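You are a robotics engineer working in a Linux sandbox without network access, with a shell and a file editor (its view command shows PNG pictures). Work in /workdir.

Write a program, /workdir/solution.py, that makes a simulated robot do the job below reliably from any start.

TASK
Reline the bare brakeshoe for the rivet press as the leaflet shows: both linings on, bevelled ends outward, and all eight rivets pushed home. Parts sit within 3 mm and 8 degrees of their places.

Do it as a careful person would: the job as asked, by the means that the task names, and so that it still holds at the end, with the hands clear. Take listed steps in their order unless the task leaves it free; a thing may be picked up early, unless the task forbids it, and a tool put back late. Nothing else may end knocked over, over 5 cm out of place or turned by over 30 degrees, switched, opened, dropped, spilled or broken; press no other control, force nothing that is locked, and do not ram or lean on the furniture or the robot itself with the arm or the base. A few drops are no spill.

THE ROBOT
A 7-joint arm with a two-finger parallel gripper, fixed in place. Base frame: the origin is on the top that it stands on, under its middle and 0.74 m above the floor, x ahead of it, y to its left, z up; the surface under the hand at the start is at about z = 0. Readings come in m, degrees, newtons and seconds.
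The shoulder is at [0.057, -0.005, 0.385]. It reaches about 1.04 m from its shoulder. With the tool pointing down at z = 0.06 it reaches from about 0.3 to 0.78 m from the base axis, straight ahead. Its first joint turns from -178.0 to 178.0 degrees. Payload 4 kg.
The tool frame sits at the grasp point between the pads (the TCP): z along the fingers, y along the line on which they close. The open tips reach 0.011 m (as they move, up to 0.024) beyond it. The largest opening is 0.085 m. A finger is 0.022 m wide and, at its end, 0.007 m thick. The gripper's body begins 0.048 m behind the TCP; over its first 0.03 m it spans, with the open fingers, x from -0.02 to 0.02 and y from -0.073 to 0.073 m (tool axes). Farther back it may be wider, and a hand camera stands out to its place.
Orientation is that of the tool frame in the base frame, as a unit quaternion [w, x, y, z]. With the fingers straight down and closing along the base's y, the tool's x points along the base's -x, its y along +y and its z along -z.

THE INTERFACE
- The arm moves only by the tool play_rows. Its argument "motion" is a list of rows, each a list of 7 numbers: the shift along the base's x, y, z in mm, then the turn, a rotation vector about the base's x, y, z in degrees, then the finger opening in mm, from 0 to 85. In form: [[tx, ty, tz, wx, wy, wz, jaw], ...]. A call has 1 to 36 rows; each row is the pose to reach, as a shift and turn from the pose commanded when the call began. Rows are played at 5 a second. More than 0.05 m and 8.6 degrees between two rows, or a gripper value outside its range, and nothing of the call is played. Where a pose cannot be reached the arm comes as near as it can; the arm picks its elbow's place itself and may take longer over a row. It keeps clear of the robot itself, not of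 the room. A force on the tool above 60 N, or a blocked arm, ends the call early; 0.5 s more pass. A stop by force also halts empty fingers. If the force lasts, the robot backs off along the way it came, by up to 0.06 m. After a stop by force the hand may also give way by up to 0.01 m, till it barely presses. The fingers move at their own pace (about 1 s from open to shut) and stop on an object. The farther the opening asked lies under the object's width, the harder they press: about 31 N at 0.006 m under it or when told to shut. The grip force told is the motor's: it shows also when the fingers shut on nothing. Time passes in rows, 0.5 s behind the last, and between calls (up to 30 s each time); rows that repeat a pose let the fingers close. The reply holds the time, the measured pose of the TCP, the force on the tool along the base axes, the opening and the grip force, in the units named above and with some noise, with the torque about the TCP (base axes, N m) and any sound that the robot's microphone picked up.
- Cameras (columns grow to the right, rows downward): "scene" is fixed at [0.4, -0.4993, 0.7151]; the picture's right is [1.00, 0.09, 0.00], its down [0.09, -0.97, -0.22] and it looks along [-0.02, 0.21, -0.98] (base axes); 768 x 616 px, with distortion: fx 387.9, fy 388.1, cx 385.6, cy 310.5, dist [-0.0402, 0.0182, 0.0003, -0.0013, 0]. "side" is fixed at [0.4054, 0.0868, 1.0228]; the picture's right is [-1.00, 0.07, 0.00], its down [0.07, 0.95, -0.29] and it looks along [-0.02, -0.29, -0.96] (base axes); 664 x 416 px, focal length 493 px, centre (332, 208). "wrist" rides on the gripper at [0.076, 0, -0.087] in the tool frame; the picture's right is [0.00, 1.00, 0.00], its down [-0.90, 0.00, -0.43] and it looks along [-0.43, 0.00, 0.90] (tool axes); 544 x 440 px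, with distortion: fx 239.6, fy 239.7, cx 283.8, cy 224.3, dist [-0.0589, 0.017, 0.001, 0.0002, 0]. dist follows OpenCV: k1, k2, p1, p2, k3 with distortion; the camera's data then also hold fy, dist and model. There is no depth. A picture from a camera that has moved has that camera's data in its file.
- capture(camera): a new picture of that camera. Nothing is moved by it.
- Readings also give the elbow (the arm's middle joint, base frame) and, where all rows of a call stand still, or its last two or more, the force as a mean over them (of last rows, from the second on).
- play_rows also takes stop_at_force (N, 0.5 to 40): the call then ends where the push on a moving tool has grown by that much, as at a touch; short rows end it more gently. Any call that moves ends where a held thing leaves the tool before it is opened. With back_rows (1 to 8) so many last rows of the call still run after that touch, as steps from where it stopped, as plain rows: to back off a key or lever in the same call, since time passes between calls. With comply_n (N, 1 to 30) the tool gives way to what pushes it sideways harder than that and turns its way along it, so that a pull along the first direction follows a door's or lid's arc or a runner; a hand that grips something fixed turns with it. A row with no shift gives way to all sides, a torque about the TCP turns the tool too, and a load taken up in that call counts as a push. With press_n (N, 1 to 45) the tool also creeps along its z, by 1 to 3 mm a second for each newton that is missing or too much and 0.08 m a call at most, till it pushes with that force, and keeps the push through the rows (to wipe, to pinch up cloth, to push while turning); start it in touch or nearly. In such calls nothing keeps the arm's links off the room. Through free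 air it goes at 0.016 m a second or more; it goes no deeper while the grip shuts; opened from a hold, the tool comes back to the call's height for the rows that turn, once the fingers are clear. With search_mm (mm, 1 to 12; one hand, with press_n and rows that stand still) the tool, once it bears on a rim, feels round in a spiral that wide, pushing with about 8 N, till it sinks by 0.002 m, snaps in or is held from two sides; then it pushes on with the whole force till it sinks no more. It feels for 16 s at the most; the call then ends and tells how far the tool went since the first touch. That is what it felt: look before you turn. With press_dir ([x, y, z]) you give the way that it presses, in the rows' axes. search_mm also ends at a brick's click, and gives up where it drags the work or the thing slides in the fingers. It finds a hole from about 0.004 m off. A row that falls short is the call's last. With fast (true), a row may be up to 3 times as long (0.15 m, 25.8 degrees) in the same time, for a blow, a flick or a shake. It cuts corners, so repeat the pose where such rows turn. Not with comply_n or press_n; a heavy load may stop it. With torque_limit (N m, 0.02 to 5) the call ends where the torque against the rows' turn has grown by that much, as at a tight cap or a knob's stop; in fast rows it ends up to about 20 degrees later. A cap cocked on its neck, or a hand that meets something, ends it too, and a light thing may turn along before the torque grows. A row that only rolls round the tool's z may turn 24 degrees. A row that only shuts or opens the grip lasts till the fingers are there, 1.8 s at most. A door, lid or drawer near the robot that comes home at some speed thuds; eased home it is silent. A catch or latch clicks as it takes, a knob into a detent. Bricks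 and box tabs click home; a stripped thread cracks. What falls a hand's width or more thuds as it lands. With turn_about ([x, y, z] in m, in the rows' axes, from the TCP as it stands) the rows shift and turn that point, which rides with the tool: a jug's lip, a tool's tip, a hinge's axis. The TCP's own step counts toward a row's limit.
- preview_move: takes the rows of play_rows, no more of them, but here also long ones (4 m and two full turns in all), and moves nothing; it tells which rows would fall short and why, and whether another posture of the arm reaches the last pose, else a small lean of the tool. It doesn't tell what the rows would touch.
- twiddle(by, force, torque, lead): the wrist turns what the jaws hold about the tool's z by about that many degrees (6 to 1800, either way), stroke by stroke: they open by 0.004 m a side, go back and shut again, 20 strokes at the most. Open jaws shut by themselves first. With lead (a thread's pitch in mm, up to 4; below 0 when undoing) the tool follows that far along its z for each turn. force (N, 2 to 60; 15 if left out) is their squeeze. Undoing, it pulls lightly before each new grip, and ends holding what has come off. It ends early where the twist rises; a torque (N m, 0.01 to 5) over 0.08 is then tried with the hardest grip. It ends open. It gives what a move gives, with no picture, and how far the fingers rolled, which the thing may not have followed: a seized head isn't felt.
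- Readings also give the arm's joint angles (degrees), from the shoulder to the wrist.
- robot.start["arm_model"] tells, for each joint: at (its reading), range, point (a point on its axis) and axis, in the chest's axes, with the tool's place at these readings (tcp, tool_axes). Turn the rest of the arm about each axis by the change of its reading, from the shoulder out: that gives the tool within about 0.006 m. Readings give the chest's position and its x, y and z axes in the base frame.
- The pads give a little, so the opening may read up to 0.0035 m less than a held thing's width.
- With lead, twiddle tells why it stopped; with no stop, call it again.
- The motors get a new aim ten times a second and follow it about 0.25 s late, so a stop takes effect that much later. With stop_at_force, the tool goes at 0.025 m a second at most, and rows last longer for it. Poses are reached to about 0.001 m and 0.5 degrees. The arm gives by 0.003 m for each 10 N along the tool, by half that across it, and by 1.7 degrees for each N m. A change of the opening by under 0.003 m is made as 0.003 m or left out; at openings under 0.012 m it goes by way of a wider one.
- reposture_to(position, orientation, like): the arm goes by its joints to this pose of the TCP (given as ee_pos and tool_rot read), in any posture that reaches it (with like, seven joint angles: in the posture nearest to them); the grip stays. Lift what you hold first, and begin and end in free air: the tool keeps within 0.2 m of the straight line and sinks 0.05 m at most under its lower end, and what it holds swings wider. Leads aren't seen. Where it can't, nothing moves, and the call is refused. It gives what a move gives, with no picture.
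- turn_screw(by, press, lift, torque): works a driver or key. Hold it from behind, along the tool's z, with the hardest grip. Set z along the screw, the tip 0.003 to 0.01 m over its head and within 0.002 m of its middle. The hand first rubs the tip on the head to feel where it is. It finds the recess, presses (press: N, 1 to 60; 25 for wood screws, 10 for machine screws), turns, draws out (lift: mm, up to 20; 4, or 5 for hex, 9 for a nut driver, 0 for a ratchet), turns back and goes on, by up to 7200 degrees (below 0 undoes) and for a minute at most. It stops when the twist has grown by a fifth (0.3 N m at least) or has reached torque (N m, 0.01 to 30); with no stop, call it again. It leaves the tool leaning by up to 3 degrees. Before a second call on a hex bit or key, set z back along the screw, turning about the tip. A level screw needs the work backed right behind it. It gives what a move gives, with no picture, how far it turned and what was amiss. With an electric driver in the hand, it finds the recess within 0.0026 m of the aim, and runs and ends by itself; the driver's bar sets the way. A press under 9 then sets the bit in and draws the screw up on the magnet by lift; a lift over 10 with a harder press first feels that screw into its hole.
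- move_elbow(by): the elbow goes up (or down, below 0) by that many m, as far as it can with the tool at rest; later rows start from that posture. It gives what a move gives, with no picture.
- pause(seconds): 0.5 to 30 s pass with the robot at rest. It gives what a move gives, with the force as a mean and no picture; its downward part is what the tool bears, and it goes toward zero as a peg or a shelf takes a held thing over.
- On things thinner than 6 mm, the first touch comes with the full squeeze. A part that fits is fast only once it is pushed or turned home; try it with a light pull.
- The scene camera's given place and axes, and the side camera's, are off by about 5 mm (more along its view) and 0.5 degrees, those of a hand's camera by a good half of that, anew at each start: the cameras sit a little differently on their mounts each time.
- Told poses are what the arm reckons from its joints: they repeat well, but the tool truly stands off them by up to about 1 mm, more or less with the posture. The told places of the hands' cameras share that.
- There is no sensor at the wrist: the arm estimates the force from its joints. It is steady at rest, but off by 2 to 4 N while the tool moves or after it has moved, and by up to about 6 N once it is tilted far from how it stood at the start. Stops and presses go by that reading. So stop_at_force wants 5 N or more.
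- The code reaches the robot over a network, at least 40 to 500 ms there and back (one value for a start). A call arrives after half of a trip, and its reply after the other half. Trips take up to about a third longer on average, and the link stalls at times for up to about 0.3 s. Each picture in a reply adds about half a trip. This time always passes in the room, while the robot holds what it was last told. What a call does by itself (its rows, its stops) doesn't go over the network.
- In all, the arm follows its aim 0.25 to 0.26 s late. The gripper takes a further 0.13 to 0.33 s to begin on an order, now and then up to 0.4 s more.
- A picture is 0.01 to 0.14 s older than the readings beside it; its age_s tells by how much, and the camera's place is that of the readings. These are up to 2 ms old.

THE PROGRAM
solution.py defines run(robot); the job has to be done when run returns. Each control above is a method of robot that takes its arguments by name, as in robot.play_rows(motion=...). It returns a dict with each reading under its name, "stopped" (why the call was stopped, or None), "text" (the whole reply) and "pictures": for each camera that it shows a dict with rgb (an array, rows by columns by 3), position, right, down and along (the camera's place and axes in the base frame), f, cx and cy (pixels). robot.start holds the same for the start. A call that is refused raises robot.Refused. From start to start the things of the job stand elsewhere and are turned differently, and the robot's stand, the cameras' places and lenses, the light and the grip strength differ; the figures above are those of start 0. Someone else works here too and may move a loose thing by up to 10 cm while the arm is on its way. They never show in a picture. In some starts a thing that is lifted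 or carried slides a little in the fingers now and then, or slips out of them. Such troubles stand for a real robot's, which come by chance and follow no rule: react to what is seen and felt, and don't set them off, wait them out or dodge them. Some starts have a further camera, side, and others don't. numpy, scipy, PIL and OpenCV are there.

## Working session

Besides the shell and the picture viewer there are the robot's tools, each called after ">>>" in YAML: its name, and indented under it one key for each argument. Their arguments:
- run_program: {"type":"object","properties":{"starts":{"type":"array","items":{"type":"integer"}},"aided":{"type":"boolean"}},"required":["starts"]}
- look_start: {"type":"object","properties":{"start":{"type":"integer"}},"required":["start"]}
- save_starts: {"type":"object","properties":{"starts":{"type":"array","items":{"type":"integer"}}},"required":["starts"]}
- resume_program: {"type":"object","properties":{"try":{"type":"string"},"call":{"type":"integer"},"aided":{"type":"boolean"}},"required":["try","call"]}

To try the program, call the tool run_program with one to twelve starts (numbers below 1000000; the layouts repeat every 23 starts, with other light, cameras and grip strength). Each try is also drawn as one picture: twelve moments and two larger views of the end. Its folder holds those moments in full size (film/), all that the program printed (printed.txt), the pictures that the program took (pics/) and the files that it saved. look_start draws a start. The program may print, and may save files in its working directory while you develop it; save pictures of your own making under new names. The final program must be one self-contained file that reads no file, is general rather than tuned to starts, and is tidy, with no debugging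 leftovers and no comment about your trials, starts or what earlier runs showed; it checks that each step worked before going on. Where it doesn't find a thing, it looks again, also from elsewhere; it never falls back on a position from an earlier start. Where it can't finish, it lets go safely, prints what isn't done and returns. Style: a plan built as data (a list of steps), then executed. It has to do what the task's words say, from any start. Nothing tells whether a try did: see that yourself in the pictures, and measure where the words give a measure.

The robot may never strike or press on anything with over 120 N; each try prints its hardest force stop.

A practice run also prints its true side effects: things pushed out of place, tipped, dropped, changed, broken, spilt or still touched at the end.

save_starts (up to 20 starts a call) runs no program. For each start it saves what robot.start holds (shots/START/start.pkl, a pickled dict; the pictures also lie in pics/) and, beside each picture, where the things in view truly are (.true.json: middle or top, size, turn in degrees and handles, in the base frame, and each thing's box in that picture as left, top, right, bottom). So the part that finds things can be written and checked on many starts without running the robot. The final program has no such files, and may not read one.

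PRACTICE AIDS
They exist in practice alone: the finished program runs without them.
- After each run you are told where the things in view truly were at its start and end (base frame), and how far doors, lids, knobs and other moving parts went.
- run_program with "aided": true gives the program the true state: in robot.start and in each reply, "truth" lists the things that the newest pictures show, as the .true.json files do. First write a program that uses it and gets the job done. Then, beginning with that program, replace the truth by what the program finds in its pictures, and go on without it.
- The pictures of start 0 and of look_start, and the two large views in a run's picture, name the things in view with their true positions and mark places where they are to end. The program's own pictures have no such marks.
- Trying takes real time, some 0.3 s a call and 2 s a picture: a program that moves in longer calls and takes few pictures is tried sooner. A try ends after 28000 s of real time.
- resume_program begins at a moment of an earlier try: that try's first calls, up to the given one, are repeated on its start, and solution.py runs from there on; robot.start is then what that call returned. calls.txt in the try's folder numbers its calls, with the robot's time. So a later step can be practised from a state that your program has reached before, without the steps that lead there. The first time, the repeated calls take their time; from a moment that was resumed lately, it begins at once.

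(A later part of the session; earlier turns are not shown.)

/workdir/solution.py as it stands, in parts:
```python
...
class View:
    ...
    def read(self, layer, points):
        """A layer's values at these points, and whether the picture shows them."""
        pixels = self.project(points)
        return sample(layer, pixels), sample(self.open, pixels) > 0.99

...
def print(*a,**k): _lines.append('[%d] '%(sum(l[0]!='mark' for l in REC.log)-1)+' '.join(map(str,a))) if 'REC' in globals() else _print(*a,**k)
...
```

```bash
cd /workdir && cat src/70_job.py
```

```text
# ---------------------------------------------------------------- the job

LEFT, RIGHT = -1, 1
SIDE_NAMES = {LEFT: "left", RIGHT: "right"}

# A sight: a point of the board's frame, the camera's distance, bearing and slant from it, maybe the hand's heading.
SHOE_SIGHTS = [((-40, 0, 80), 200, 180, 20, 180), ((0, 0, 80), 190, 90, 20, 90),
               ((30, 0, 80), 200, 45, 15, 30), ((0, 0, 80), 200, -90, 5, 90)]
SEARCH_AREAS = np.r_[cloud((-290, 0, 290), (-140, 110)), cloud((-470, 470), (-120, 110))]
AREA_HALF = 190
ON_SHOE = 60

# Where a rivet's end is tried, one after the other, round the place at which its hole is seen.
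FEELS = [(0, 0), (1.6, 0), (-1.6, 0), (0, 1.4), (0, -1.4), (3.2, 0), (-3.2, 0),
         (1.8, 1.4), (1.8, -1.4), (-1.8, 1.4), (-1.8, -1.4)]


def area_sights(x, y):
    side = 1 if x > 0 else -1
    return [((x - 15 * side, y - 110, 20), 240, 90 + 30 * side, 15), ((x, y + 40, 20), 230, 90, 10),
            ((x, y + 40, 20), 230, 90 + 90 * side, 30), ((x, y + 20, 20), 230, -90 - 30 * side, 25)]


def lining_sights(side):
    return [(at(lining_seat(side)) * (0.8, 1, 1), 190, way * (90 - 20 * side), 22) for way in (1, -1)]


def stray_sights(side):
    return [((35 * side, 0, 100), 190, way, slant) for way, slant in ((90, 35), (-90, 35), (90 - 90 * side, 45))]


def misfit(lining, side):
    """How far the bores of a lining (in the board's frame) stand beside the shoe's holes, and how far over them."""
    offsets = np.array([at(inv(lining_seat(side) @ bore) @ lining @ bore) for bore in BORES])
    return norm(offsets[:, :2]).max(), abs(offsets[:, 2]).max()


class Job:
    def __init__(self, robot):
        self.arm = Arm(robot)
        self.home = self.goal = self.arm.tool
        self.board = self.tint = None
        self.held = self.grip = None
        self.clutter, self.loose, self.failed = [], [], []
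        self.bench_views = []
        self.laid = {}
        self.done = set()

    # Getting about

    def space(self, without=None):
        things = [carry(part.pose, part.body) for part in self.loose if part is not without]
        return Space(self.board, self.clutter + things, self.failed, self.arm.heading())

    def on_board(self, pose):
        return at(inv(self.board) @ pose)

    def free_path(self, goal):
        """The lowest route to a pose that keeps the hand and its load clear."""
        space, boxes = self.space(), hand_boxes(max(self.arm.gap, self.arm.jaw))
        if self.held:
            load = carry(self.grip.pose, self.held.body)
            boxes = np.vstack([boxes, np.r_[load.min(0), load.max(0), 9]])
        wanted = np.minimum(np.minimum(space.room(self.arm.aim, boxes), space.room(goal, boxes)) - 3, 15)
        for level in range(110, 351, 30):
            path = self.arm.route(goal, level)
            if all((space.room(tool, boxes) >= wanted).all() for tool in path):
                break
        return path

    def untwist(self, goal):
        """Brings the arm into its plain posture, leading a flipped wrist through its straight position if need be."""
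        for leans in ((22,), (52, 22)):
            for lean in leans:
                if not self.arm.follow(self.free_path(aloft(self.arm.aim, lean))) and self.arm.stopped:
                    raise Setback(self.arm.stopped)
                self.arm.raise_elbow()
            if self.arm.unwind(aloft(goal)) and not self.arm.twisted():
                return

    def travel(self, goal):
        self.arm.raise_elbow()
        self.goal, path = goal, self.free_path(goal)
        if (self.arm.twisted() and not near(self.arm.aim, goal, 60, 45)) or not self.arm.can_follow(path):
            self.untwist(goal)
            path = self.free_path(goal)
        self.arm.go(path)

    def see(self, sights):
        """Pictures from those of the sights to which the camera can be brought."""
        views, yaw = [], bearing(self.board[:3, 0])
        self.arm.jaw = WIDE_OPEN
        for point, distance, side, slant, *heading in sights:
            target = carry(self.board, point)
            tool = self.space().viewpoint(self.arm.mount, target, distance, yaw + side, slant, *np.add(heading, yaw))
            if tool is not None:
                self.travel(tool)
                views.append(self.arm.look())
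        return views

    # Finding things

    def bare(self, views):
        """The pictures without what covers the shoe."""
        hulls = [carry(self.board @ pose, Lining.hull) for pose in self.laid.values()]
        if self.held:
            hulls.append(carry(self.arm.tool @ self.grip.pose, self.held.hull))
        return [view.without(hulls) for view in views]

    def brass(self, views):
        return [Brass(view, self.tint) for view in views]

    def note_clutter(self, views):
        self.bench_views = (self.bench_views + views)[-16:]
        leaflet = leaflet_points(self.bench_views, self.board, self.tint)
        self.clutter = [leaflet if len(leaflet) else self.clutter[0], cloth_points(self.bench_views, self.board)]

    def find_shoe(self):
        """Finds the shoe roughly in all cameras, then finely from close by."""
        if self.board is not None:
            self.travel(self.home)
        for aside in (0, 25, -25):
            self.arm.move(turn(z=aside) @ self.home, 40)
            overview = [self.arm.look(name) for name in self.arm.cameras]
            for self.board in shoe_guesses(overview, (300, 0), 750, 8):
                wide_leaflet = on_leaflet(np.arange(-BOARD_X, BOARD_X + 1, 20), np.arange(0, 320, 20))
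                self.clutter = [carry(self.board @ shift(y=BOARD_Y[1]), wide_leaflet)]
                views = self.see([((0, 0, 60), 300, 90, 3)])
                for guess in shoe_guesses(views, at(self.board), 270, 3)[:1]:
                    self.board = fit_edges(views, SHOE_EDGES, guess, (20, 20, 4, 0.5, 0.5, 5))[0]
                    views += self.see(SHOE_SIGHTS)
                    board, mount, support = calibrate(views, self.board, self.arm.mount)
                    if support > 0.6 - 0.15 * len(self.laid):
                        self.board, self.arm.mount, self.tint = board, mount, board_tint(views, board)
                        self.note_clutter(views)
                        self.clutter.append(cloth_points(views + overview, board))
                        return
                self.travel(self.home)
        raise Setback("the shoe is nowhere to be seen")

    def survey(self, centre):
        """Finds the loose parts round a place of the board's frame."""
        def inside(part, margin):
            return abs(self.on_board(part.pose)[:2] - centre).max() < AREA_HALF + margin

        def seated(pose):
            on_shoe = abs(norm(at(inv(self.board @ SHOE_AXIS) @ pose)) - LINING_RADIUS) < 6
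            return on_shoe and any(near(pose, self.board @ laid, 80) for laid in self.laid.values())

        views = self.see(area_sights(*centre))
        if len(views) < 2:
            return
        linings = [part for part in map(Lining, find_linings(views)) if inside(part, 40) and not seated(part.pose)]
        maps = self.brass(view.without(carry(self.board, hull) for hull in SHOE_HULLS) for view in views)
        spots = brass_spots(maps, carry(self.board, floor_grid(centre, AREA_HALF)))
        found = linings + [Rivet(pose) for pose in find_rivets(maps, self.board, spots)]
        elsewhere = [part for part in self.loose if not inside(part, -30)]
        self.loose = found + [part for part in elsewhere if not any(same(part, new) for new in found)]
        self.note_clutter(views)

    def find_parts(self, side):
        self.survey((295 * side, 60))

    def find_strays(self, side):
        """Finds the rivets that have come to rest on one half of the shoe."""
        views = self.see(stray_sights(side))
        mouths = [carry(self.board @ mouth, MOUTH_HULL) for mouth in MOUTHS]
        self.loose = [part for part in self.loose if isinstance(part, Lining) or at(part.pose)[2] < ON_SHOE]
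        if views:
            spots = brass_spots(self.brass(view.without(mouths) for view in views), carry(self.board, SHOE_BACK))
            poses = find_rivets(self.brass(views), self.board, spots)
            self.loose += [Rivet(pose) for pose in poses if abs(self.on_board(pose)[1]) < HALF_WIDTH + 8]

    def check_side(self, side):
        """Looks at one half of the shoe, and notes whether its lining and each of its rivets are in place."""
        pictures = self.see(lining_sights(side))
        if not pictures:
            raise Setback("the camera can't be brought over the shoe")
        seat = self.board @ lining_seat(side)
        for views in [pictures] + [[view] for view in pictures]:
            seen = [Lining(pose) for pose in find_linings(views, [seat]) if near(pose, seat, 45)][:1]
            if seen:
                break
        board = self.confirm_shoe([view.without(carry(lining.pose, lining.hull) for lining in seen) for view in views])
        beside, over = misfit(inv(board) @ seen[0].pose, side) if seen else (np.inf, np.inf)
        riveted = any(Step(Job.insert_rivet, side, bore) in self.done for bore in range(len(BORES)))
        self.loose = [part for part in self.loose if not any(same(part, lining) for lining in seen)]
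        if beside < (3 if riveted else 2) and over < 2.8:
            self.laid[side] = inv(self.board) @ seen[0].pose
            self.done.add(Step(Job.lay_lining, side))
            self.check_bores(side, range(len(BORES)), views)
        else:
            self.laid.pop(side, None)
            self.loose += seen
            self.done -= {step for step in PLAN if step.side == side and step.action is not Job.find_parts}

    def check_bores(self, side, bores, views):
        maps, strays = self.brass(views), [part.pose for part in self.loose if isinstance(part, Rivet)]
        for bore in bores:
            mouth = self.mouth(side, bore)
            blocked = any(norm(carry(stray, RIVET_MIDDLE) - at(mouth)) < 16 for stray in strays)
            share = 0 if blocked else brass_in_bore(maps, mouth)
            if share is not None and share > 0.4:
                self.done.add(Step(Job.insert_rivet, side, bore))
            elif share is not None:
                self.done -= {Step(Job.insert_rivet, side, bore), Step(Job.push_rivet, side, bore)}

    def confirm_shoe(self, views):
        """The board's pose as these pictures show it; the known one if they show little of it."""
        slack = 3, 3, 0.1, 0.02, 0.02, 0.5
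        board, support = fit_edges(self.bare(views), SHOE_EDGES, self.board, slack, (4, 3, 2, 1.5))
        if support < 0.2:
            raise Setback("the shoe is not where it was")
        return board if support > 0.55 else self.board

    def confirm_lining(self, side, view):
        """Takes the pose of a lining on the shoe anew from a picture."""
        pose, support = fit_lining([view], self.board @ self.laid[side], (3, 3, 1.5, 0.5, 0.5, 1), (5, 4, 3, 2, 1.5))
        if support < 0.5 or misfit(inv(self.board) @ pose, side)[0] > 4:
            raise Setback("the lining is not where it was")
        self.laid[side] = inv(self.board) @ pose

    def mouth(self, side, bore):
        return self.board @ self.laid[side] @ BORES[bore]

    # Handling

    def best_move(self, parts, goal):
        """The easiest move with one of these parts, passing over those for which the arm has no posture."""
        for _ in range(4):
            move = cheapest(self.space(part).plan(part, goal, 3) for part in parts)
            if move is None or self.arm.can_reach(move.tool):
                break
            self.failed.append(move.tool)
        return move

    def choose(self, kind, side, goal):
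        """The easiest move with a part of this kind: one on the shoe, else one from this side. Searches if need be."""
        def rank(part):
            x, _, z = self.on_board(part.pose)
            return z < ON_SHOE, x * side < -CRADLE_X

        last_place = self.on_board(self.failed[-1])[:2] if self.failed else (295 * side, 60)
        for area in [None, *sorted(SEARCH_AREAS, key=lambda area: norm(area - last_place))]:
            if area is not None:
                self.survey(area)
            parts = [part for part in self.loose if isinstance(part, kind)]
            for _, group in itertools.groupby(sorted(parts, key=rank), rank):
                move = self.best_move(list(group), goal)
                if move:
                    return move
        raise Setback(f"no {kind.name} is within reach")

    def check_load(self):
        if abs(self.arm.gap - self.grip.width) > 3.5:
            raise Setback(f"the {self.held.name} is not in the fingers as it should be")

    def pick_up(self, move):
        arm, part, grip = self.arm, move.part, move.grip
        arm.jaw = grip.opening
        self.travel(lifted(move.tool, STANDOFF))
        pose, found = part.refit(arm.look(), self.tint, move.tool @ grip.pose)
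        if not found:
            raise Setback(f"the {part.name} is not where it was")
        tool = grip.tool(pose)
        arm.move(lifted(tool, 18))
        arm.touch(lifted(tool, -4 if grip.on_floor else 0), 6 if grip.on_floor else 8)
        if not near(arm.aim, tool, 4.5 if grip.on_floor else 2.5):
            raise Setback(f"the fingers met something beside the {part.name}")
        if arm.stopped:
            arm.move(lifted(arm.aim, 0.6))
        arm.grip(part.width - 12)
        self.loose.remove(part)
        self.held, self.grip = part, replace(grip)
        if arm.touch(lifted(arm.aim, STANDOFF), 15) > 5:
            self.let_go()
            raise Setback(f"the {part.name} did not come up")
        self.check_load()

    def inspect_load(self):
        """Looks at how the held part sits in the fingers. Gives the picture."""
        self.check_load()
        view = self.arm.look()
        heads = [carry(self.mouth(step.side, step.bore), MOUTH_HULL)
                 for step in self.done if step.action is Job.insert_rivet]
        plain = view.without(heads) if isinstance(self.held, Rivet) else view
        pose, found = self.held.refit_held(plain, self.tint, view.tool @ self.grip.pose)
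        if not found:
            raise Setback(f"the {self.held.name} has shifted in the fingers")
        self.grip.pose = inv(view.tool) @ pose
        return view

    def bring(self, goal, height):
        """Carries the held part to this height over the easiest of its goal's poses. Gives that pose and a picture."""
        for _ in range(3):
            target = self.space().placing(self.grip, goal(self.grip))[1]
            if target is None:
                break
            hover = target @ shift(z=height)
            if near(self.arm.aim, self.grip.tool(hover), 20, 25):
                self.arm.move(self.grip.tool(hover))
            else:
                self.travel(self.grip.tool(hover))
            view = self.inspect_load()
            if near(view.tool @ self.grip.pose, hover, 8, 6):
                return target, view
        raise Setback(f"the {self.held.name} can't be placed as it is held")

    def let_go(self, direction=UP):
        self.arm.grip(min(max(self.grip.opening, self.arm.gap + 8), WIDE_OPEN))
        self.held = self.grip = None
        self.arm.move(shift(*direction * STANDOFF) @ self.arm.aim)

    def lower(self, tool, direction=UP):
        """Sets the held part down at about this pose of the tool, by touch."""
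        self.arm.move(shift(*direction * 9) @ tool)
        self.arm.touch(shift(*direction * -8) @ tool)
        self.let_go(direction)

    def put_down(self, stop):
        """Puts the held part on the board, and looks at how it has come to rest."""
        if isinstance(stop, Rivet) and not stop.stands:
            target = self.space().placing(self.grip, stop.alike())[1]
            if target is None:
                raise Setback("the rivet can't be put down as it is held")
            self.travel(lifted(self.grip.tool(target), STANDOFF))
        else:
            target = self.bring(lambda grip: stop.alike(), STANDOFF)[0]
        self.lower(self.grip.tool(target))
        self.survey(self.on_board(stop.pose)[:2] - (0, 30))

    def fetch(self, kind, side, goal):
        """Gets a part into the hand with a grip that suits the goal."""
        for _ in range(6):
            move = self.choose(kind, side, goal)
            self.pick_up(move)
            if move.stop is None:
                return
            self.put_down(move.stop)
        raise Setback(f"no good grip on a {kind.name} was found")

    # Assembling

    def lay_lining(self, side):
        """Lays a lining on its holes, a hair inward so that it doesn't ride up on the cradle's end stop."""
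        def goal(grip):
            return [] if grip.rough else [self.board @ lining_seat(side) @ along_lining(-0.25)]

        self.fetch(Lining, side, goal)
        seat = self.bring(goal, 16)[0]
        self.lower(self.grip.tool(seat), axis(seat))
        self.check_side(side)
        if side not in self.laid:
            raise Setback("the lining does not lie on its holes")

    def insert_rivet(self, side, bore):
        def goal(grip):
            suits = protrusion(grip) > 10.5 and not grip.rough
            return spun(self.mouth(side, bore) @ shift(z=SHANK_END - 10)) if suits else []

        arm = self.arm
        self.fetch(Rivet, side, goal)
        for feel in FEELS:
            target, view = self.bring(goal, 24)
            in_bore = inv(self.mouth(side, bore)) @ target
            self.confirm_lining(side, view.without([carry(view.tool @ self.grip.pose, Rivet.hull)]))
            to_hole = at(inv(self.laid[side] @ BORES[bore]) @ lining_seat(side) @ BORES[bore])[:2]
            entry = self.mouth(side, bore) @ shift(*to_hole / 2) @ in_bore @ shift(*feel, 10)
            arm.move(self.grip.tool(entry @ shift(z=5)))
            left = arm.touch(self.grip.tool(entry @ shift(z=1.5 - protrusion(self.grip))))
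            self.check_load()
            if left < 2.5:
                return self.let_go(axis(entry))
            arm.move(self.grip.tool(entry @ shift(z=5)))
        raise Setback("the rivet does not find its hole")

    def push_rivet(self, side, bore):
        """Pushes on the head with shut fingers till they bear on the lining."""
        arm, mouth = self.arm, self.mouth(side, bore)
        tips = [(abs(lean) / 8, between_pads(0, lean, 6 * np.sign(lean), 5 * sin(abs(lean))))
                for lean in range(-30, 31, 10)]
        choices = [(drawback, [pose @ shift(z=height) @ inv(tip) for height in (6, STANDOFF)], pose @ inv(tip))
                   for drawback, tip in tips for pose in spun(mouth)]
        tool = self.space().easiest([(drawback + abs(winding(tool) - arm.heading()) / 120, needs, tool)
                                     for drawback, needs, tool in choices], 0)[1]
        if tool is None:
            raise Setback("the rivet's head is out of reach")
        over = shift(*axis(mouth) * STANDOFF) @ tool
        arm.jaw = 0
        self.travel(over)
        for force in (12, 20, 28):
            arm.touch(shift(*axis(mouth) * -12) @ tool, force)
            height = carry(inv(mouth) @ arm.tool, tip_corners(0))[:, 2].min()
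            arm.move(over)
            if height < 2:
                break
        arm.grip(60)
        view = arm.look()
        self.confirm_lining(side, view)
        self.check_bores(side, [bore], [view])
        if height >= 2 or Step(Job.insert_rivet, side, bore) not in self.done:
            raise Setback("the rivet is not home")

    # Setbacks

    def free_hand(self):
        """Backs off, and puts what is still in the fingers down on the board."""
        arm = self.arm
        if self.held and arm.gap < arm.jaw + 2:
            self.held = self.grip = None
        arm.follow(straight(arm.aim, within_reach(lifted(arm.aim, STANDOFF)), 10))
        if self.held:
            space = self.space()
            spots = space.free_spots(self.held) or [self.board @ shift(y=112, z=BOARD_TOP)]
            stops = [pose for stop in self.held.stops(spots) for pose in stop.alike()]
            target = space.placing(self.grip, stops)[1]
            upright = tool_pose(at(spots[0]) + 35 * UP, (0, 0, 0), bearing(spots[0][:3, 0]))
            tool = upright if target is None else self.grip.tool(target)
            self.travel(shift(z=40) @ tool)
            arm.touch(shift(z=-15) @ tool)
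            self.let_go()

    def recover(self, side):
        """Frees the hand, and looks again at all that a setback may have changed."""
        places = [self.arm.tool]
        self.failed.append(self.goal)
        self.free_hand()
        if Step(Job.find_shoe) not in self.done:
            return
        if not near(self.arm.tool, places[0], 80):
            places.append(self.arm.tool)
        for place in places:
            self.survey(np.minimum(self.on_board(place)[:2], (np.inf, 80)))
        if norm(self.on_board(places[0])[:2]) < 200:
            self.find_strays(side)
            self.done.discard(Step(Job.find_shoe))
            self.check_side(side)
            self.done.add(Step(Job.find_shoe))

    def withdraw(self):
        if self.board is not None:
            self.free_hand()
            self.travel(self.home)


@dataclass(frozen=True)
class Step:
    action: object
    side: int = None
    bore: int = None

    def perform(self, job):
        self.action(job, *(value for value in (self.side, self.bore) if value is not None))

    def __str__(self):
        number = self.bore is not None and str(self.bore + 1)
        return " ".join(filter(None, [self.action.__name__.replace("_", " "), number, SIDE_NAMES.get(self.side)]))


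def make_plan():
    steps = [Step(Job.find_shoe), Step(Job.find_parts, RIGHT), Step(Job.find_parts, LEFT)]
    for side in (LEFT, RIGHT):
        steps.append(Step(Job.lay_lining, side))
        for bore in range(len(BORES)):
            steps += [Step(Job.insert_rivet, side, bore), Step(Job.push_rivet, side, bore)]
    return steps + [Step(Job.check_side, RIGHT), Step(Job.check_side, LEFT)]


PLAN = make_plan()
TRIES = 10


def run(robot):
    job, tries, troubled = Job(robot), Counter(), False
    while (todo := [step for step in PLAN if step not in job.done]) and tries[todo[0]] < TRIES:
        step = todo[0]
        try:
            if troubled:
                troubled = False
                job.recover(step.side)
            else:
                step.perform(job)
                job.done.add(step)
        except (Setback, robot.Refused) as setback:
            print(f"{step}: {setback}")
            tries[step] += 1
            troubled = True
    for _ in range(TRIES):
        try:
            job.withdraw()
            break
        except (Setback, robot.Refused) as setback:
            print(f"withdraw: {setback}")
    print("Not done: " + ", ".join(map(str, todo)) if todo else "The shoe is relined.")
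```

```bash
cd /workdir && cat src/*.py > solution.py && awk 'length>120' src/*.py; python -m pyflakes solution.py 2>&1 | head; python - <<'E'
import ast,re
s=open('solution.py').read()
t=ast.parse(s)
names=set()
for n in ast.walk(t):
    if isinstance(n,(ast.FunctionDef,ast.ClassDef)): names.add(n.name)
for n in t.body:
    if isinstance(n,ast.Assign):
        for x in ast.walk(n.targets[0]):
            if isinstance(x,ast.Name): names.add(x.id)
print([n for n in names if len(re.findall(r'\b'+n+r'\b',s))<2])
E
ls view | head -50; ls runs | tail -5; df -h /workdir | tail -1
```

```text
python3.13: No module named pyflakes
['run', '__str__']
a.png
b.png
leaf.png
m_scene0.png
m_scene1.png
m_wrist0.png
m_wrist1.png
036_start5040
036_start5044
036_start5062
036_start5077
036_start5095
/dev/vda        252G   11G   71G  14% /
```

View /workdir/start0/pics/000_side.png

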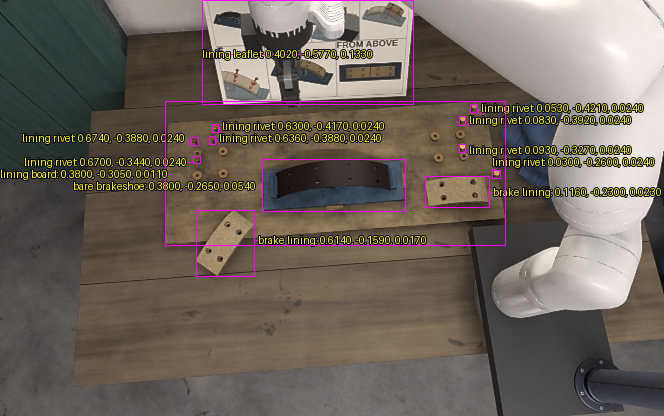

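View /workdir/view/leaf.png

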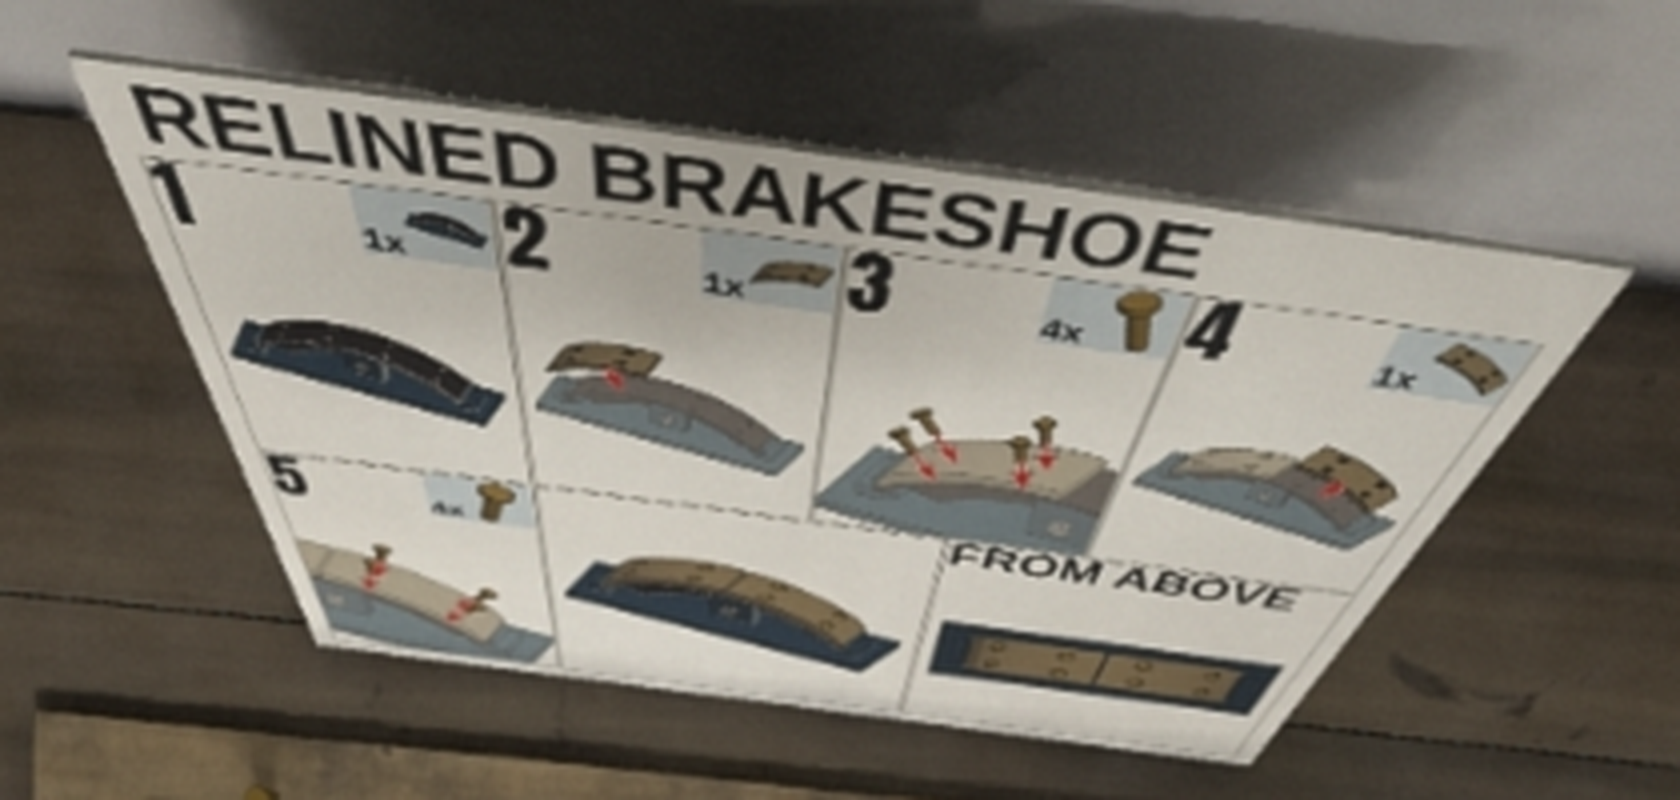

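>>> run_program:
  starts: [112,113,114,115,116,117,118,119,120,121,122,123]
  aided: false

```text
start 112: the program ran to its end; ended at 1157 s after 525 calls; force stops 0; side effects: none; picture: runs/037_start112/film.png
truly, at the start (base frame, m): brake lining middle [0.164, 0.612, 0.017], turned -35.0 degrees; lining rivet middle [0.389, 0.676, 0.024], turned -128.0 degrees; lining rivet middle [0.28, 0.557, 0.024], turned -62.0 degrees; lining rivet middle [0.356, 0.654, 0.024], turned -147.0 degrees; lining rivet middle [0.322, 0.635, 0.024], turned 38.0 degrees; brake lining middle [0.23, 0.066, 0.023], turned -90.0 degrees; lining rivet middle [0.42, 0.084, 0.024], turned 4.0 degrees; lining rivet middle [0.278, 0.035, 0.024], turned -164.0 degrees; lining rivet middle [0.355, -0.042, 0.005], turned -7.0 degrees; lining rivet middle [0.444, 0.009, 0.024], turned 19.0 degrees; lining leaflet middle [0.559, 0.292, 0.133], turned -90.0 degrees; blue shorts middle [0.296, -0.174, 0.033], its own corners (two of the hem, then the upper outer ends) [[0.287, -0.226, 0.001], [0.404, -0.221, 0.001], [0.418, -0.113, 0.003], [0.269, -0.086, 0.003]], the middle of its top edge [0.374, -0.157, 0.001], 18% lying open
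truly, at the end (base frame, m): brake lining middle [0.265, 0.393, 0.081], turned 90.0 degrees; lining rivet middle [0.28, 0.363, 0.088], turned 56.0 degrees; lining rivet middle [0.25, 0.363, 0.088], turned -32.0 degrees; lining rivet middle [0.28, 0.42, 0.064], turned -171.0 degrees; lining rivet middle [0.25, 0.42, 0.064], turned 51.0 degrees; brake lining middle [0.265, 0.267, 0.081], turned -90.0 degrees; lining rivet middle [0.25, 0.241, 0.064], turned -29.0 degrees; lining rivet middle [0.25, 0.298, 0.088], turned 169.0 degrees; lining rivet middle [0.28, 0.241, 0.064], turned -76.0 degrees; lining rivet middle [0.28, 0.298, 0.088], turned 36.0 degrees; lining leaflet middle [0.559, 0.292, 0.133], turned -90.0 degrees; blue shorts middle [0.296, -0.174, 0.033], its own corners (two of the hem, then the upper outer ends) [[0.287, -0.226, 0.001], [0.405, -0.221, 0.001], [0.419, -0.111, 0.003], [0.269, -0.086, 0.003]], the middle of its top edge [0.374, -0.158, 0.001], 18% lying open
insert rivet 3 left: the rivet is not where it was
insert rivet 3 left: stopped in row 6: the held thing left the tool; the commanded pose is now the measured one
insert rivet 4 right: the rivet is not where it was
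The shoe is relined.

start 113: the program ran to its end; ended at 435 s after 277 calls; force stops 0; side effects: none; picture: runs/037_start113/film.png
truly, at the start (base frame, m): brake lining middle [0.167, 0.536, 0.018], turned 51.0 degrees; lining rivet middle [0.407, 0.571, 0.024], turned -22.0 degrees; lining rivet middle [0.302, 0.535, 0.024], turned -171.0 degrees; lining rivet middle [0.436, 0.514, 0.024], turned -148.0 degrees; lining rivet middle [0.315, 0.6, 0.024], turned -153.0 degrees; brake lining middle [0.23, 0.016, 0.023], turned -90.0 degrees; lining rivet middle [0.384, 0.053, 0.024], turned -39.0 degrees; lining rivet middle [0.424, -0.027, 0.024], turned 113.0 degrees; lining rivet middle [0.401, -0.084, 0.012], turned -143.0 degrees; lining rivet middle [0.342, -0.038, 0.024], turned 47.0 degrees; bare brakeshoe middle [0.265, 0.28, 0.054], turned -90.0 degrees; lining board middle [0.305, 0.28, 0.011], turned -90.0 degrees; lining leaflet middle [0.581, 0.272, 0.133], turned -90.0 degrees
truly, at the end (base frame, m): brake lining middle [0.264, 0.343, 0.081], turned 90.0 degrees; lining rivet middle [0.25, 0.313, 0.088], turned 11.0 degrees; lining rivet middle [0.28, 0.313, 0.088], turned -170.0 degrees; lining rivet middle [0.28, 0.37, 0.064], turned -171.0 degrees; lining rivet middle [0.25, 0.37, 0.065], turned -114.0 degrees; brake lining middle [0.266, 0.217, 0.081], turned -90.0 degrees; lining rivet middle [0.25, 0.248, 0.088], turned -36.0 degrees; lining rivet middle [0.25, 0.191, 0.064], turned -171.0 degrees; lining rivet middle [0.28, 0.191, 0.064], turned -129.0 degrees; lining rivet middle [0.28, 0.248, 0.088], turned 79.0 degrees; bare brakeshoe middle [0.265, 0.28, 0.054], turned -90.0 degrees; lining board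 middle [0.305, 0.28, 0.011], turned -90.0 degrees; lining leaflet middle [0.581, 0.272, 0.133], turned -90.0 degrees
The shoe is relined.

start 114: the program ran to its end; ended at 890 s after 400 calls; force stops 0; side effects: none; picture: runs/037_start114/film.png
truly, at the start (base frame, m): brake lining middle [0.561, 0.284, 0.021], turned 69.0 degrees; lining rivet middle [0.639, 0.076, 0.024], turned 58.0 degrees; lining rivet middle [0.737, 0.155, 0.024], turned -116.0 degrees; lining rivet middle [0.708, 0.142, 0.024], turned -73.0 degrees; lining rivet middle [0.634, 0.155, 0.024], turned 91.0 degrees; brake lining middle [0.174, -0.152, 0.023], turned -135.0 degrees; lining rivet middle [0.268, -0.247, 0.024], turned -124.0 degrees; lining rivet middle [0.279, -0.281, 0.024], turned 175.0 degrees; lining rivet middle [0.135, -0.254, 0.012], turned -154.0 degrees; lining rivet middle [0.174, -0.259, 0.024], turned -70.0 degrees; lining leaflet middle [0.556, -0.242, 0.133], turned -135.0 degrees; lining board middle [0.414, -0.018, 0.011], turned -135.0 degrees; bare brakeshoe middle [0.385, 0.011, 0.054], turned -135.0 degrees
truly, at the end (base frame, m): brake lining middle [0.43, 0.055, 0.081], turned 45.0 degrees; lining rivet middle [0.438, 0.085, 0.064], turned 125.0 degrees; lining rivet middle [0.419, 0.023, 0.088], turned -146.0 degrees; lining rivet middle [0.459, 0.063, 0.064], turned -74.0 degrees; lining rivet middle [0.398, 0.044, 0.088], turned 102.0 degrees; brake lining middle [0.341, -0.034, 0.081], turned -135.0 degrees; lining rivet middle [0.312, -0.042, 0.064], turned -36.0 degrees; lining rivet middle [0.352, -0.002, 0.088], turned 167.0 degrees; lining rivet middle [0.333, -0.064, 0.064], turned -74.0 degrees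; lining rivet middle [0.373, -0.023, 0.088], turned -56.0 degrees; lining leaflet middle [0.556, -0.242, 0.133], turned -135.0 degrees; lining board middle [0.414, -0.018, 0.011], turned -135.0 degrees; bare brakeshoe middle [0.385, 0.011, 0.054], turned -135.0 degrees
insert rivet 1 left: stopped in row 7: the held thing left the tool; the commanded pose is now the measured one
insert rivet 4 left: the rivet is not in the fingers as it should be
The shoe is relined.

start 115: the program ran to its end; ended at 453 s after 281 calls; force stops 0; side effects: none; picture: runs/037_start115/film.png
truly, at the start (base frame, m): brake lining middle [0.614, -0.159, 0.017], turned -129.0 degrees; lining rivet middle [0.674, -0.388, 0.024], turned 78.0 degrees; lining rivet middle [0.67, -0.344, 0.024], turned 144.0 degrees; lining rivet middle [0.636, -0.388, 0.024], turned 35.0 degrees; lining rivet middle [0.63, -0.417, 0.024], turned -113.0 degrees; brake lining middle [0.116, -0.23, 0.023], turned 180.0 degrees; lining rivet middle [0.083, -0.392, 0.024], turned -156.0 degrees; lining rivet middle [0.053, -0.421, 0.024], turned -154.0 degrees; lining rivet middle [0.03, -0.26, 0.024], turned -104.0 degrees; lining rivet middle [0.093, -0.327, 0.024], turned 99.0 degrees; bare brakeshoe middle [0.38, -0.265, 0.054], turned 180.0 degrees; lining board middle [0.38, -0.305, 0.011], turned 180.0 degrees; lining leaflet middle [0.402, -0.577, 0.133], turned 179.0 degrees
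truly, at the end (base frame, m): brake lining middle [0.443, -0.264, 0.081], turned 0.0 degrees; lining rivet middle [0.47, -0.28, 0.064], turned 81.0 degrees; lining rivet middle [0.47, -0.25, 0.064], turned 141.0 degrees; lining rivet middle [0.413, -0.28, 0.088], turned 12.0 degrees; lining rivet middle [0.413, -0.25, 0.088], turned -101.0 degrees; brake lining middle [0.317, -0.265, 0.081], turned -180.0 degrees; lining rivet middle [0.347, -0.25, 0.088], turned -169.0 degrees; lining rivet middle [0.347, -0.28, 0.088], turned -123.0 degrees; lining rivet middle [0.29, -0.25, 0.064], turned -99.0 degrees; lining rivet middle [0.29, -0.28, 0.064], turned 139.0 degrees; bare brakeshoe middle [0.38, -0.265, 0.054], turned -180.0 degrees; lining board middle [0.38, -0.305, 0.011], turned 180.0 degrees; lining leaflet middle [0.402, -0.577, 0.133], turned 179.0 degrees
The shoe is relined.

start 116: the program ran to its end; ended at 412 s after 272 calls; force stops 0; side effects: none; picture: runs/037_start116/film.png
truly, at the start (base frame, m): brake lining middle [0.614, 0.339, 0.02], turned -15.0 degrees; lining rivet middle [0.771, 0.155, 0.024], turned 6.0 degrees; lining rivet middle [0.77, 0.286, 0.012], turned -36.0 degrees; lining rivet middle [0.708, 0.289, 0.024], turned -115.0 degrees; lining rivet middle [0.74, 0.189, 0.024], turned -94.0 degrees; brake lining middle [0.218, -0.089, 0.023], turned -125.0 degrees; lining rivet middle [0.384, -0.244, 0.024], turned -53.0 degrees; lining rivet middle [0.399, -0.197, 0.024], turned -146.0 degrees; lining rivet middle [0.303, -0.118, 0.024], turned 91.0 degrees; lining rivet middle [0.351, -0.225, 0.024], turned 105.0 degrees; bare brakeshoe middle [0.456, 0.081, 0.054], turned -135.0 degrees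; lining board middle [0.484, 0.053, 0.011], turned -135.0 degrees; lining leaflet middle [0.756, -0.049, 0.133], turned -136.0 degrees
truly, at the end (base frame, m): brake lining middle [0.5, 0.126, 0.081], turned 45.0 degrees; lining rivet middle [0.49, 0.094, 0.088], turned -12.0 degrees; lining rivet middle [0.509, 0.155, 0.064], turned -54.0 degrees; lining rivet middle [0.53, 0.134, 0.064], turned -122.0 degrees; lining rivet middle [0.468, 0.115, 0.088], turned -78.0 degrees; brake lining middle [0.412, 0.037, 0.081], turned -135.0 degrees; lining rivet middle [0.423, 0.069, 0.088], turned -50.0 degrees; lining rivet middle [0.444, 0.048, 0.088], turned -124.0 degrees; lining rivet middle [0.403, 0.007, 0.064], turned 124.0 degrees; lining rivet middle [0.382, 0.028, 0.064], turned 58.0 degrees; bare brakeshoe middle [0.456, 0.081, 0.054], turned -135.0 degrees; lining board middle [0.484, 0.053, 0.011], turned -135.0 degrees; lining leaflet middle [0.756, -0.049, 0.133], turned -136.0 degrees
The shoe is relined.

start 117: the program ran to its end; ended at 691 s after 334 calls; force stops 0; side effects: none; picture: runs/037_start117/film.png
truly, at the start (base frame, m): brake lining middle [0.185, 0.515, 0.017], turned 14.0 degrees; lining rivet middle [0.402, 0.624, 0.024], turned -171.0 degrees; lining rivet middle [0.295, 0.539, 0.024], turned 27.0 degrees; lining rivet middle [0.313, 0.592, 0.024], turned -179.0 degrees; lining rivet middle [0.395, 0.53, 0.024], turned -176.0 degrees; brake lining middle [0.23, 0.016, 0.023], turned -90.0 degrees; lining rivet middle [0.409, 0.025, 0.024], turned 31.0 degrees; lining rivet middle [0.309, -0.041, 0.024], turned -134.0 degrees; lining rivet middle [0.404, -0.067, 0.024], turned -178.0 degrees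; lining rivet middle [0.337, 0.055, 0.017], turned -81.0 degrees; lining leaflet middle [0.559, 0.271, 0.133], turned -90.0 degrees; bare brakeshoe middle [0.265, 0.28, 0.054], turned -90.0 degrees; lining board middle [0.305, 0.28, 0.011], turned -90.0 degrees
truly, at the end (base frame, m): brake lining middle [0.265, 0.343, 0.081], turned 90.0 degrees; lining rivet middle [0.28, 0.313, 0.088], turned 169.0 degrees; lining rivet middle [0.28, 0.37, 0.064], turned 9.0 degrees; lining rivet middle [0.25, 0.37, 0.064], turned -151.0 degrees; lining rivet middle [0.25, 0.313, 0.088], turned -151.0 degrees; brake lining middle [0.265, 0.217, 0.081], turned -90.0 degrees; lining rivet middle [0.28, 0.248, 0.088], turned 33.0 degrees; lining rivet middle [0.25, 0.191, 0.064], turned -29.0 degrees; lining rivet middle [0.25, 0.248, 0.088], turned -169.0 degrees; lining rivet middle [0.28, 0.191, 0.064], turned -75.0 degrees; lining leaflet middle [0.559, 0.271, 0.133], turned -90.0 degrees; bare brakeshoe middle [0.265, 0.28, 0.054], turned -90.0 degrees; lining board middle [0.305, 0.28, 0.011], turned -90.0 degrees
The shoe is relined.

start 118: the program ran to its end; ended at 655 s after 333 calls; force stops 0; side effects: none; picture: runs/037_start118/film.png
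truly, at the start (base frame, m): brake lining middle [0.241, 0.513, 0.023], turned -104.0 degrees; lining rivet middle [0.416, 0.54, 0.024], turned -63.0 degrees; lining rivet middle [0.442, 0.502, 0.024], turned -139.0 degrees; lining rivet middle [0.378, 0.613, 0.024], turned 180.0 degrees; lining rivet middle [0.343, 0.649, 0.012], turned 94.0 degrees; brake lining middle [0.23, 0.016, 0.023], turned -90.0 degrees; lining rivet middle [0.458, -0.02, 0.005], turned 53.0 degrees; lining rivet middle [0.45, 0.015, 0.012], turned 4.0 degrees; lining rivet middle [0.334, 0.007, 0.024], turned -137.0 degrees; lining rivet middle [0.324, -0.053, 0.024], turned 19.0 degrees; bare brakeshoe middle [0.265, 0.28, 0.054], turned -90.0 degrees; lining board middle [0.305, 0.28, 0.011], turned -90.0 degrees
truly, at the end (base frame, m): brake lining middle [0.264, 0.343, 0.081], turned 90.0 degrees; lining rivet middle [0.25, 0.313, 0.088], turned -33.0 degrees; lining rivet middle [0.28, 0.313, 0.088], turned -147.0 degrees; lining rivet middle [0.28, 0.37, 0.064], turned 171.0 degrees; lining rivet middle [0.25, 0.37, 0.064], turned 103.0 degrees; brake lining middle [0.265, 0.217, 0.081], turned -90.0 degrees; lining rivet middle [0.28, 0.19, 0.064], turned -148.0 degrees; lining rivet middle [0.25, 0.247, 0.088], turned 11.0 degrees; lining rivet middle [0.25, 0.19, 0.064], turned -77.0 degrees; lining rivet middle [0.28, 0.248, 0.088], turned 55.0 degrees; bare brakeshoe middle [0.265, 0.28, 0.054], turned -90.0 degrees; lining board middle [0.305, 0.28, 0.011], turned -90.0 degrees
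The shoe is relined.

start 119: the program ran to its end; ended at 660 s after 331 calls; force stops 0; side effects: none; picture: runs/037_start119/film.png
truly, at the start (base frame, m): brake lining middle [0.139, 0.443, 0.017], turned 51.0 degrees; lining rivet middle [0.295, 0.675, 0.024], turned -86.0 degrees; lining rivet middle [0.46, 0.673, 0.005], turned 98.0 degrees; lining rivet middle [0.355, 0.661, 0.024], turned 10.0 degrees; lining rivet middle [0.283, 0.635, 0.024], turned -118.0 degrees; brake lining middle [0.23, 0.066, 0.023], turned -90.0 degrees; lining rivet middle [0.452, 0.005, 0.012], turned -60.0 degrees; lining rivet middle [0.329, 0.107, 0.024], turned 51.0 degrees; lining rivet middle [0.441, 0.098, 0.024], turned -108.0 degrees; lining rivet middle [0.358, -0.039, 0.012], turned 39.0 degrees; lining leaflet middle [0.576, 0.329, 0.133], turned -89.0 degrees; lining board middle [0.305, 0.33, 0.011], turned -90.0 degrees; bare brakeshoe middle [0.265, 0.33, 0.054], turned -90.0 degrees
truly, at the end (base frame, m): brake lining middle [0.264, 0.393, 0.081], turned 90.0 degrees; lining rivet middle [0.28, 0.42, 0.064], turned -78.0 degrees; lining rivet middle [0.25, 0.42, 0.064], turned -12.0 degrees; lining rivet middle [0.28, 0.363, 0.088], turned -12.0 degrees; lining rivet middle [0.25, 0.363, 0.088], turned -102.0 degrees; brake lining middle [0.265, 0.268, 0.081], turned -90.0 degrees; lining rivet middle [0.25, 0.298, 0.088], turned -54.0 degrees; lining rivet middle [0.25, 0.241, 0.064], turned 29.0 degrees; lining rivet middle [0.28, 0.298, 0.088], turned -80.0 degrees; lining leaflet middle [0.576, 0.329, 0.133], turned -89.0 degrees; lining board middle [0.305, 0.33, 0.011], turned -90.0 degrees; bare brakeshoe middle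 [0.265, 0.33, 0.054], turned -90.0 degrees
The shoe is relined.

start 120: the program ran to its end; ended at 1467 s after 682 calls; force stops 0; side effects: none; picture: runs/037_start120/film.png
truly, at the start (base frame, m): brake lining middle [0.194, 0.7, 0.019], turned 91.0 degrees; lining rivet middle [0.437, 0.633, 0.024], turned -1.0 degrees; lining rivet middle [0.387, 0.615, 0.024], turned 10.0 degrees; lining rivet middle [0.44, 0.603, 0.024], turned -152.0 degrees; lining rivet middle [0.291, 0.644, 0.024], turned 121.0 degrees; brake lining middle [0.23, 0.116, 0.023], turned -90.0 degrees; lining rivet middle [0.392, 0.036, 0.024], turned -19.0 degrees; lining rivet middle [0.46, 0.058, 0.005], turned -91.0 degrees; lining rivet middle [0.303, 0.1, 0.024], turned 156.0 degrees; lining rivet middle [0.3, 0.069, 0.024], turned -122.0 degrees; bare brakeshoe middle [0.265, 0.38, 0.054], turned -90.0 degrees; lining board middle [0.305, 0.38, 0.011], turned -90.0 degrees
truly, at the end (base frame, m): brake lining middle [0.265, 0.444, 0.081], turned 90.0 degrees; lining rivet middle [0.28, 0.413, 0.088], turned -13.0 degrees; lining rivet middle [0.25, 0.413, 0.088], turned 10.0 degrees; lining rivet middle [0.25, 0.47, 0.064], turned -129.0 degrees; lining rivet middle [0.28, 0.47, 0.064], turned 129.0 degrees; brake lining middle [0.265, 0.317, 0.081], turned -90.0 degrees; lining rivet middle [0.28, 0.348, 0.088], turned -49.0 degrees; lining rivet middle [0.25, 0.348, 0.088], turned -47.0 degrees; lining rivet middle [0.28, 0.291, 0.064], turned 77.0 degrees; lining rivet middle [0.25, 0.291, 0.064], turned -129.0 degrees; bare brakeshoe middle [0.265, 0.38, 0.054], turned -90.0 degrees; lining board middle [0.305, 0.38, 0.011], turned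 -90.0 degrees
insert rivet 3 right: stopped in row 7: the held thing left the tool; the commanded pose is now the measured one
insert rivet 3 right: the rivet is not where it was
insert rivet 3 right: the rivet is not where it was
insert rivet 3 right: the rivet has shifted in the fingers
insert rivet 3 right: stopped in row 9: the held thing left the tool; the commanded pose is now the measured one
insert rivet 4 right: the rivet is not in the fingers as it should be
The shoe is relined.

start 121: the program ran to its end; ended at 806 s after 464 calls; force stops 0; side effects: none; picture: runs/037_start121/film.png
truly, at the start (base frame, m): brake lining middle [0.156, 0.605, 0.017], turned -89.0 degrees; lining rivet middle [0.273, 0.568, 0.024], turned 134.0 degrees; lining rivet middle [0.367, 0.623, 0.024], turned -172.0 degrees; lining rivet middle [0.306, 0.607, 0.024], turned -47.0 degrees; lining rivet middle [0.453, 0.522, 0.012], turned -158.0 degrees; brake lining middle [0.23, 0.016, 0.023], turned -90.0 degrees; lining rivet middle [0.364, 0.002, 0.024], turned 134.0 degrees; lining rivet middle [0.328, -0.051, 0.024], turned 127.0 degrees; lining rivet middle [0.423, -0.062, 0.024], turned -133.0 degrees; lining rivet middle [0.4, -0.013, 0.024], turned 167.0 degrees; bare brakeshoe middle [0.265, 0.28, 0.054], turned -90.0 degrees; lining leaflet middle [0.56, 0.197, 0.133], turned -89.0 degrees; lining board middle [0.305, 0.28, 0.011], turned -90.0 degrees
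truly, at the end (base frame, m): brake lining middle [0.265, 0.343, 0.081], turned 90.0 degrees; lining rivet middle [0.25, 0.313, 0.088], turned 146.0 degrees; lining rivet middle [0.28, 0.37, 0.064], turned 171.0 degrees; lining rivet middle [0.28, 0.313, 0.088], turned -56.0 degrees; lining rivet middle [0.25, 0.37, 0.064], turned -103.0 degrees; brake lining middle [0.265, 0.217, 0.081], turned -90.0 degrees; lining rivet middle [0.25, 0.247, 0.088], turned 138.0 degrees; lining rivet middle [0.25, 0.191, 0.064], turned 77.0 degrees; lining rivet middle [0.28, 0.248, 0.088], turned -147.0 degrees; lining rivet middle [0.28, 0.191, 0.064], turned 51.0 degrees; bare brakeshoe middle [0.265, 0.28, 0.054], turned -90.0 degrees; lining leaflet middle [0.56, 0.197, 0.133], turned -89.0 degrees; lining board middle [0.305, 0.28, 0.011], turned -90.0 degrees
lay lining left: stopped in row 19: the held thing left the tool; the commanded pose is now the measured one
lay lining right: stopped in row 8: the held thing left the tool; the commanded pose is now the measured one
insert rivet 3 right: the rivet is not where it was
insert rivet 4 right: the rivet did not come up
The shoe is relined.

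start 122: the program ran to its end; ended at 781 s after 389 calls; force stops 0; side effects: none; picture: runs/037_start122/film.png
truly, at the start (base frame, m): brake lining middle [0.219, 0.626, 0.019], turned -134.0 degrees; lining rivet middle [0.331, 0.535, 0.024], turned -52.0 degrees; lining rivet middle [0.346, 0.601, 0.024], turned -128.0 degrees; lining rivet middle [0.414, 0.546, 0.024], turned -112.0 degrees; lining rivet middle [0.384, 0.59, 0.024], turned -81.0 degrees; brake lining middle [0.23, 0.016, 0.023], turned -90.0 degrees; lining rivet middle [0.393, 0.038, 0.024], turned 166.0 degrees; lining rivet middle [0.374, -0.065, 0.024], turned 79.0 degrees; lining rivet middle [0.329, -0.094, 0.005], turned -151.0 degrees; lining rivet middle [0.262, -0.079, 0.024], turned 87.0 degrees; lining leaflet middle [0.565, 0.234, 0.133], turned -88.0 degrees
truly, at the end (base frame, m): brake lining middle [0.265, 0.343, 0.081], turned 90.0 degrees; lining rivet middle [0.28, 0.313, 0.088], turned -78.0 degrees; lining rivet middle [0.28, 0.37, 0.064], turned -129.0 degrees; lining rivet middle [0.25, 0.313, 0.088], turned -78.0 degrees; lining rivet middle [0.25, 0.37, 0.064], turned 152.0 degrees; brake lining middle [0.265, 0.217, 0.081], turned -90.0 degrees; lining rivet middle [0.28, 0.247, 0.088], turned 171.0 degrees; lining rivet middle [0.25, 0.247, 0.088], turned 78.0 degrees; lining rivet middle [0.28, 0.191, 0.064], turned -142.0 degrees; lining rivet middle [0.25, 0.191, 0.064], turned 171.0 degrees; lining leaflet middle [0.565, 0.234, 0.133], turned -88.0 degrees
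insert rivet 3 left: the rivet is not where it was
The shoe is relined.

start 123: the program ran to its end; ended at 702 s after 354 calls; force stops 0; side effects: none; picture: runs/037_start123/film.png
truly, at the start (base frame, m): brake lining middle [0.213, 0.626, 0.023], turned 30.0 degrees; lining rivet middle [0.401, 0.619, 0.024], turned -51.0 degrees; lining rivet middle [0.305, 0.68, 0.024], turned 93.0 degrees; lining rivet middle [0.443, 0.663, 0.024], turned 85.0 degrees; lining rivet middle [0.351, 0.669, 0.024], turned 58.0 degrees; brake lining middle [0.236, 0.098, 0.023], turned 93.0 degrees; lining rivet middle [0.387, 0.067, 0.024], turned 99.0 degrees; lining rivet middle [0.454, 0.019, 0.012], turned -20.0 degrees; lining rivet middle [0.363, -0.016, 0.024], turned 150.0 degrees; lining rivet middle [0.319, -0.002, 0.024], turned 149.0 degrees; bare brakeshoe middle [0.265, 0.33, 0.054], turned -90.0 degrees; lining board middle [0.305, 0.33, 0.011], turned -90.0 degrees; lining leaflet middle [0.576, 0.338, 0.133], turned -89.0 degrees
truly, at the end (base frame, m): brake lining middle [0.265, 0.393, 0.081], turned 90.0 degrees; lining rivet middle [0.25, 0.42, 0.064], turned 171.0 degrees; lining rivet middle [0.28, 0.42, 0.064], turned 103.0 degrees; lining rivet middle [0.28, 0.363, 0.088], turned 101.0 degrees; lining rivet middle [0.25, 0.363, 0.088], turned 70.0 degrees; brake lining middle [0.265, 0.267, 0.081], turned -90.0 degrees; lining rivet middle [0.28, 0.297, 0.088], turned 65.0 degrees; lining rivet middle [0.28, 0.241, 0.064], turned -52.0 degrees; lining rivet middle [0.25, 0.24, 0.064], turned 151.0 degrees; lining rivet middle [0.25, 0.297, 0.088], turned -169.0 degrees; bare brakeshoe middle [0.265, 0.33,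 0.054], turned -90.0 degrees; lining board middle [0.305, 0.33, 0.011], turned -90.0 degrees; lining leaflet middle [0.576, 0.338, 0.133], turned -89.0 degrees
insert rivet 1 left: the rivet is not where it was
The shoe is relined.
```

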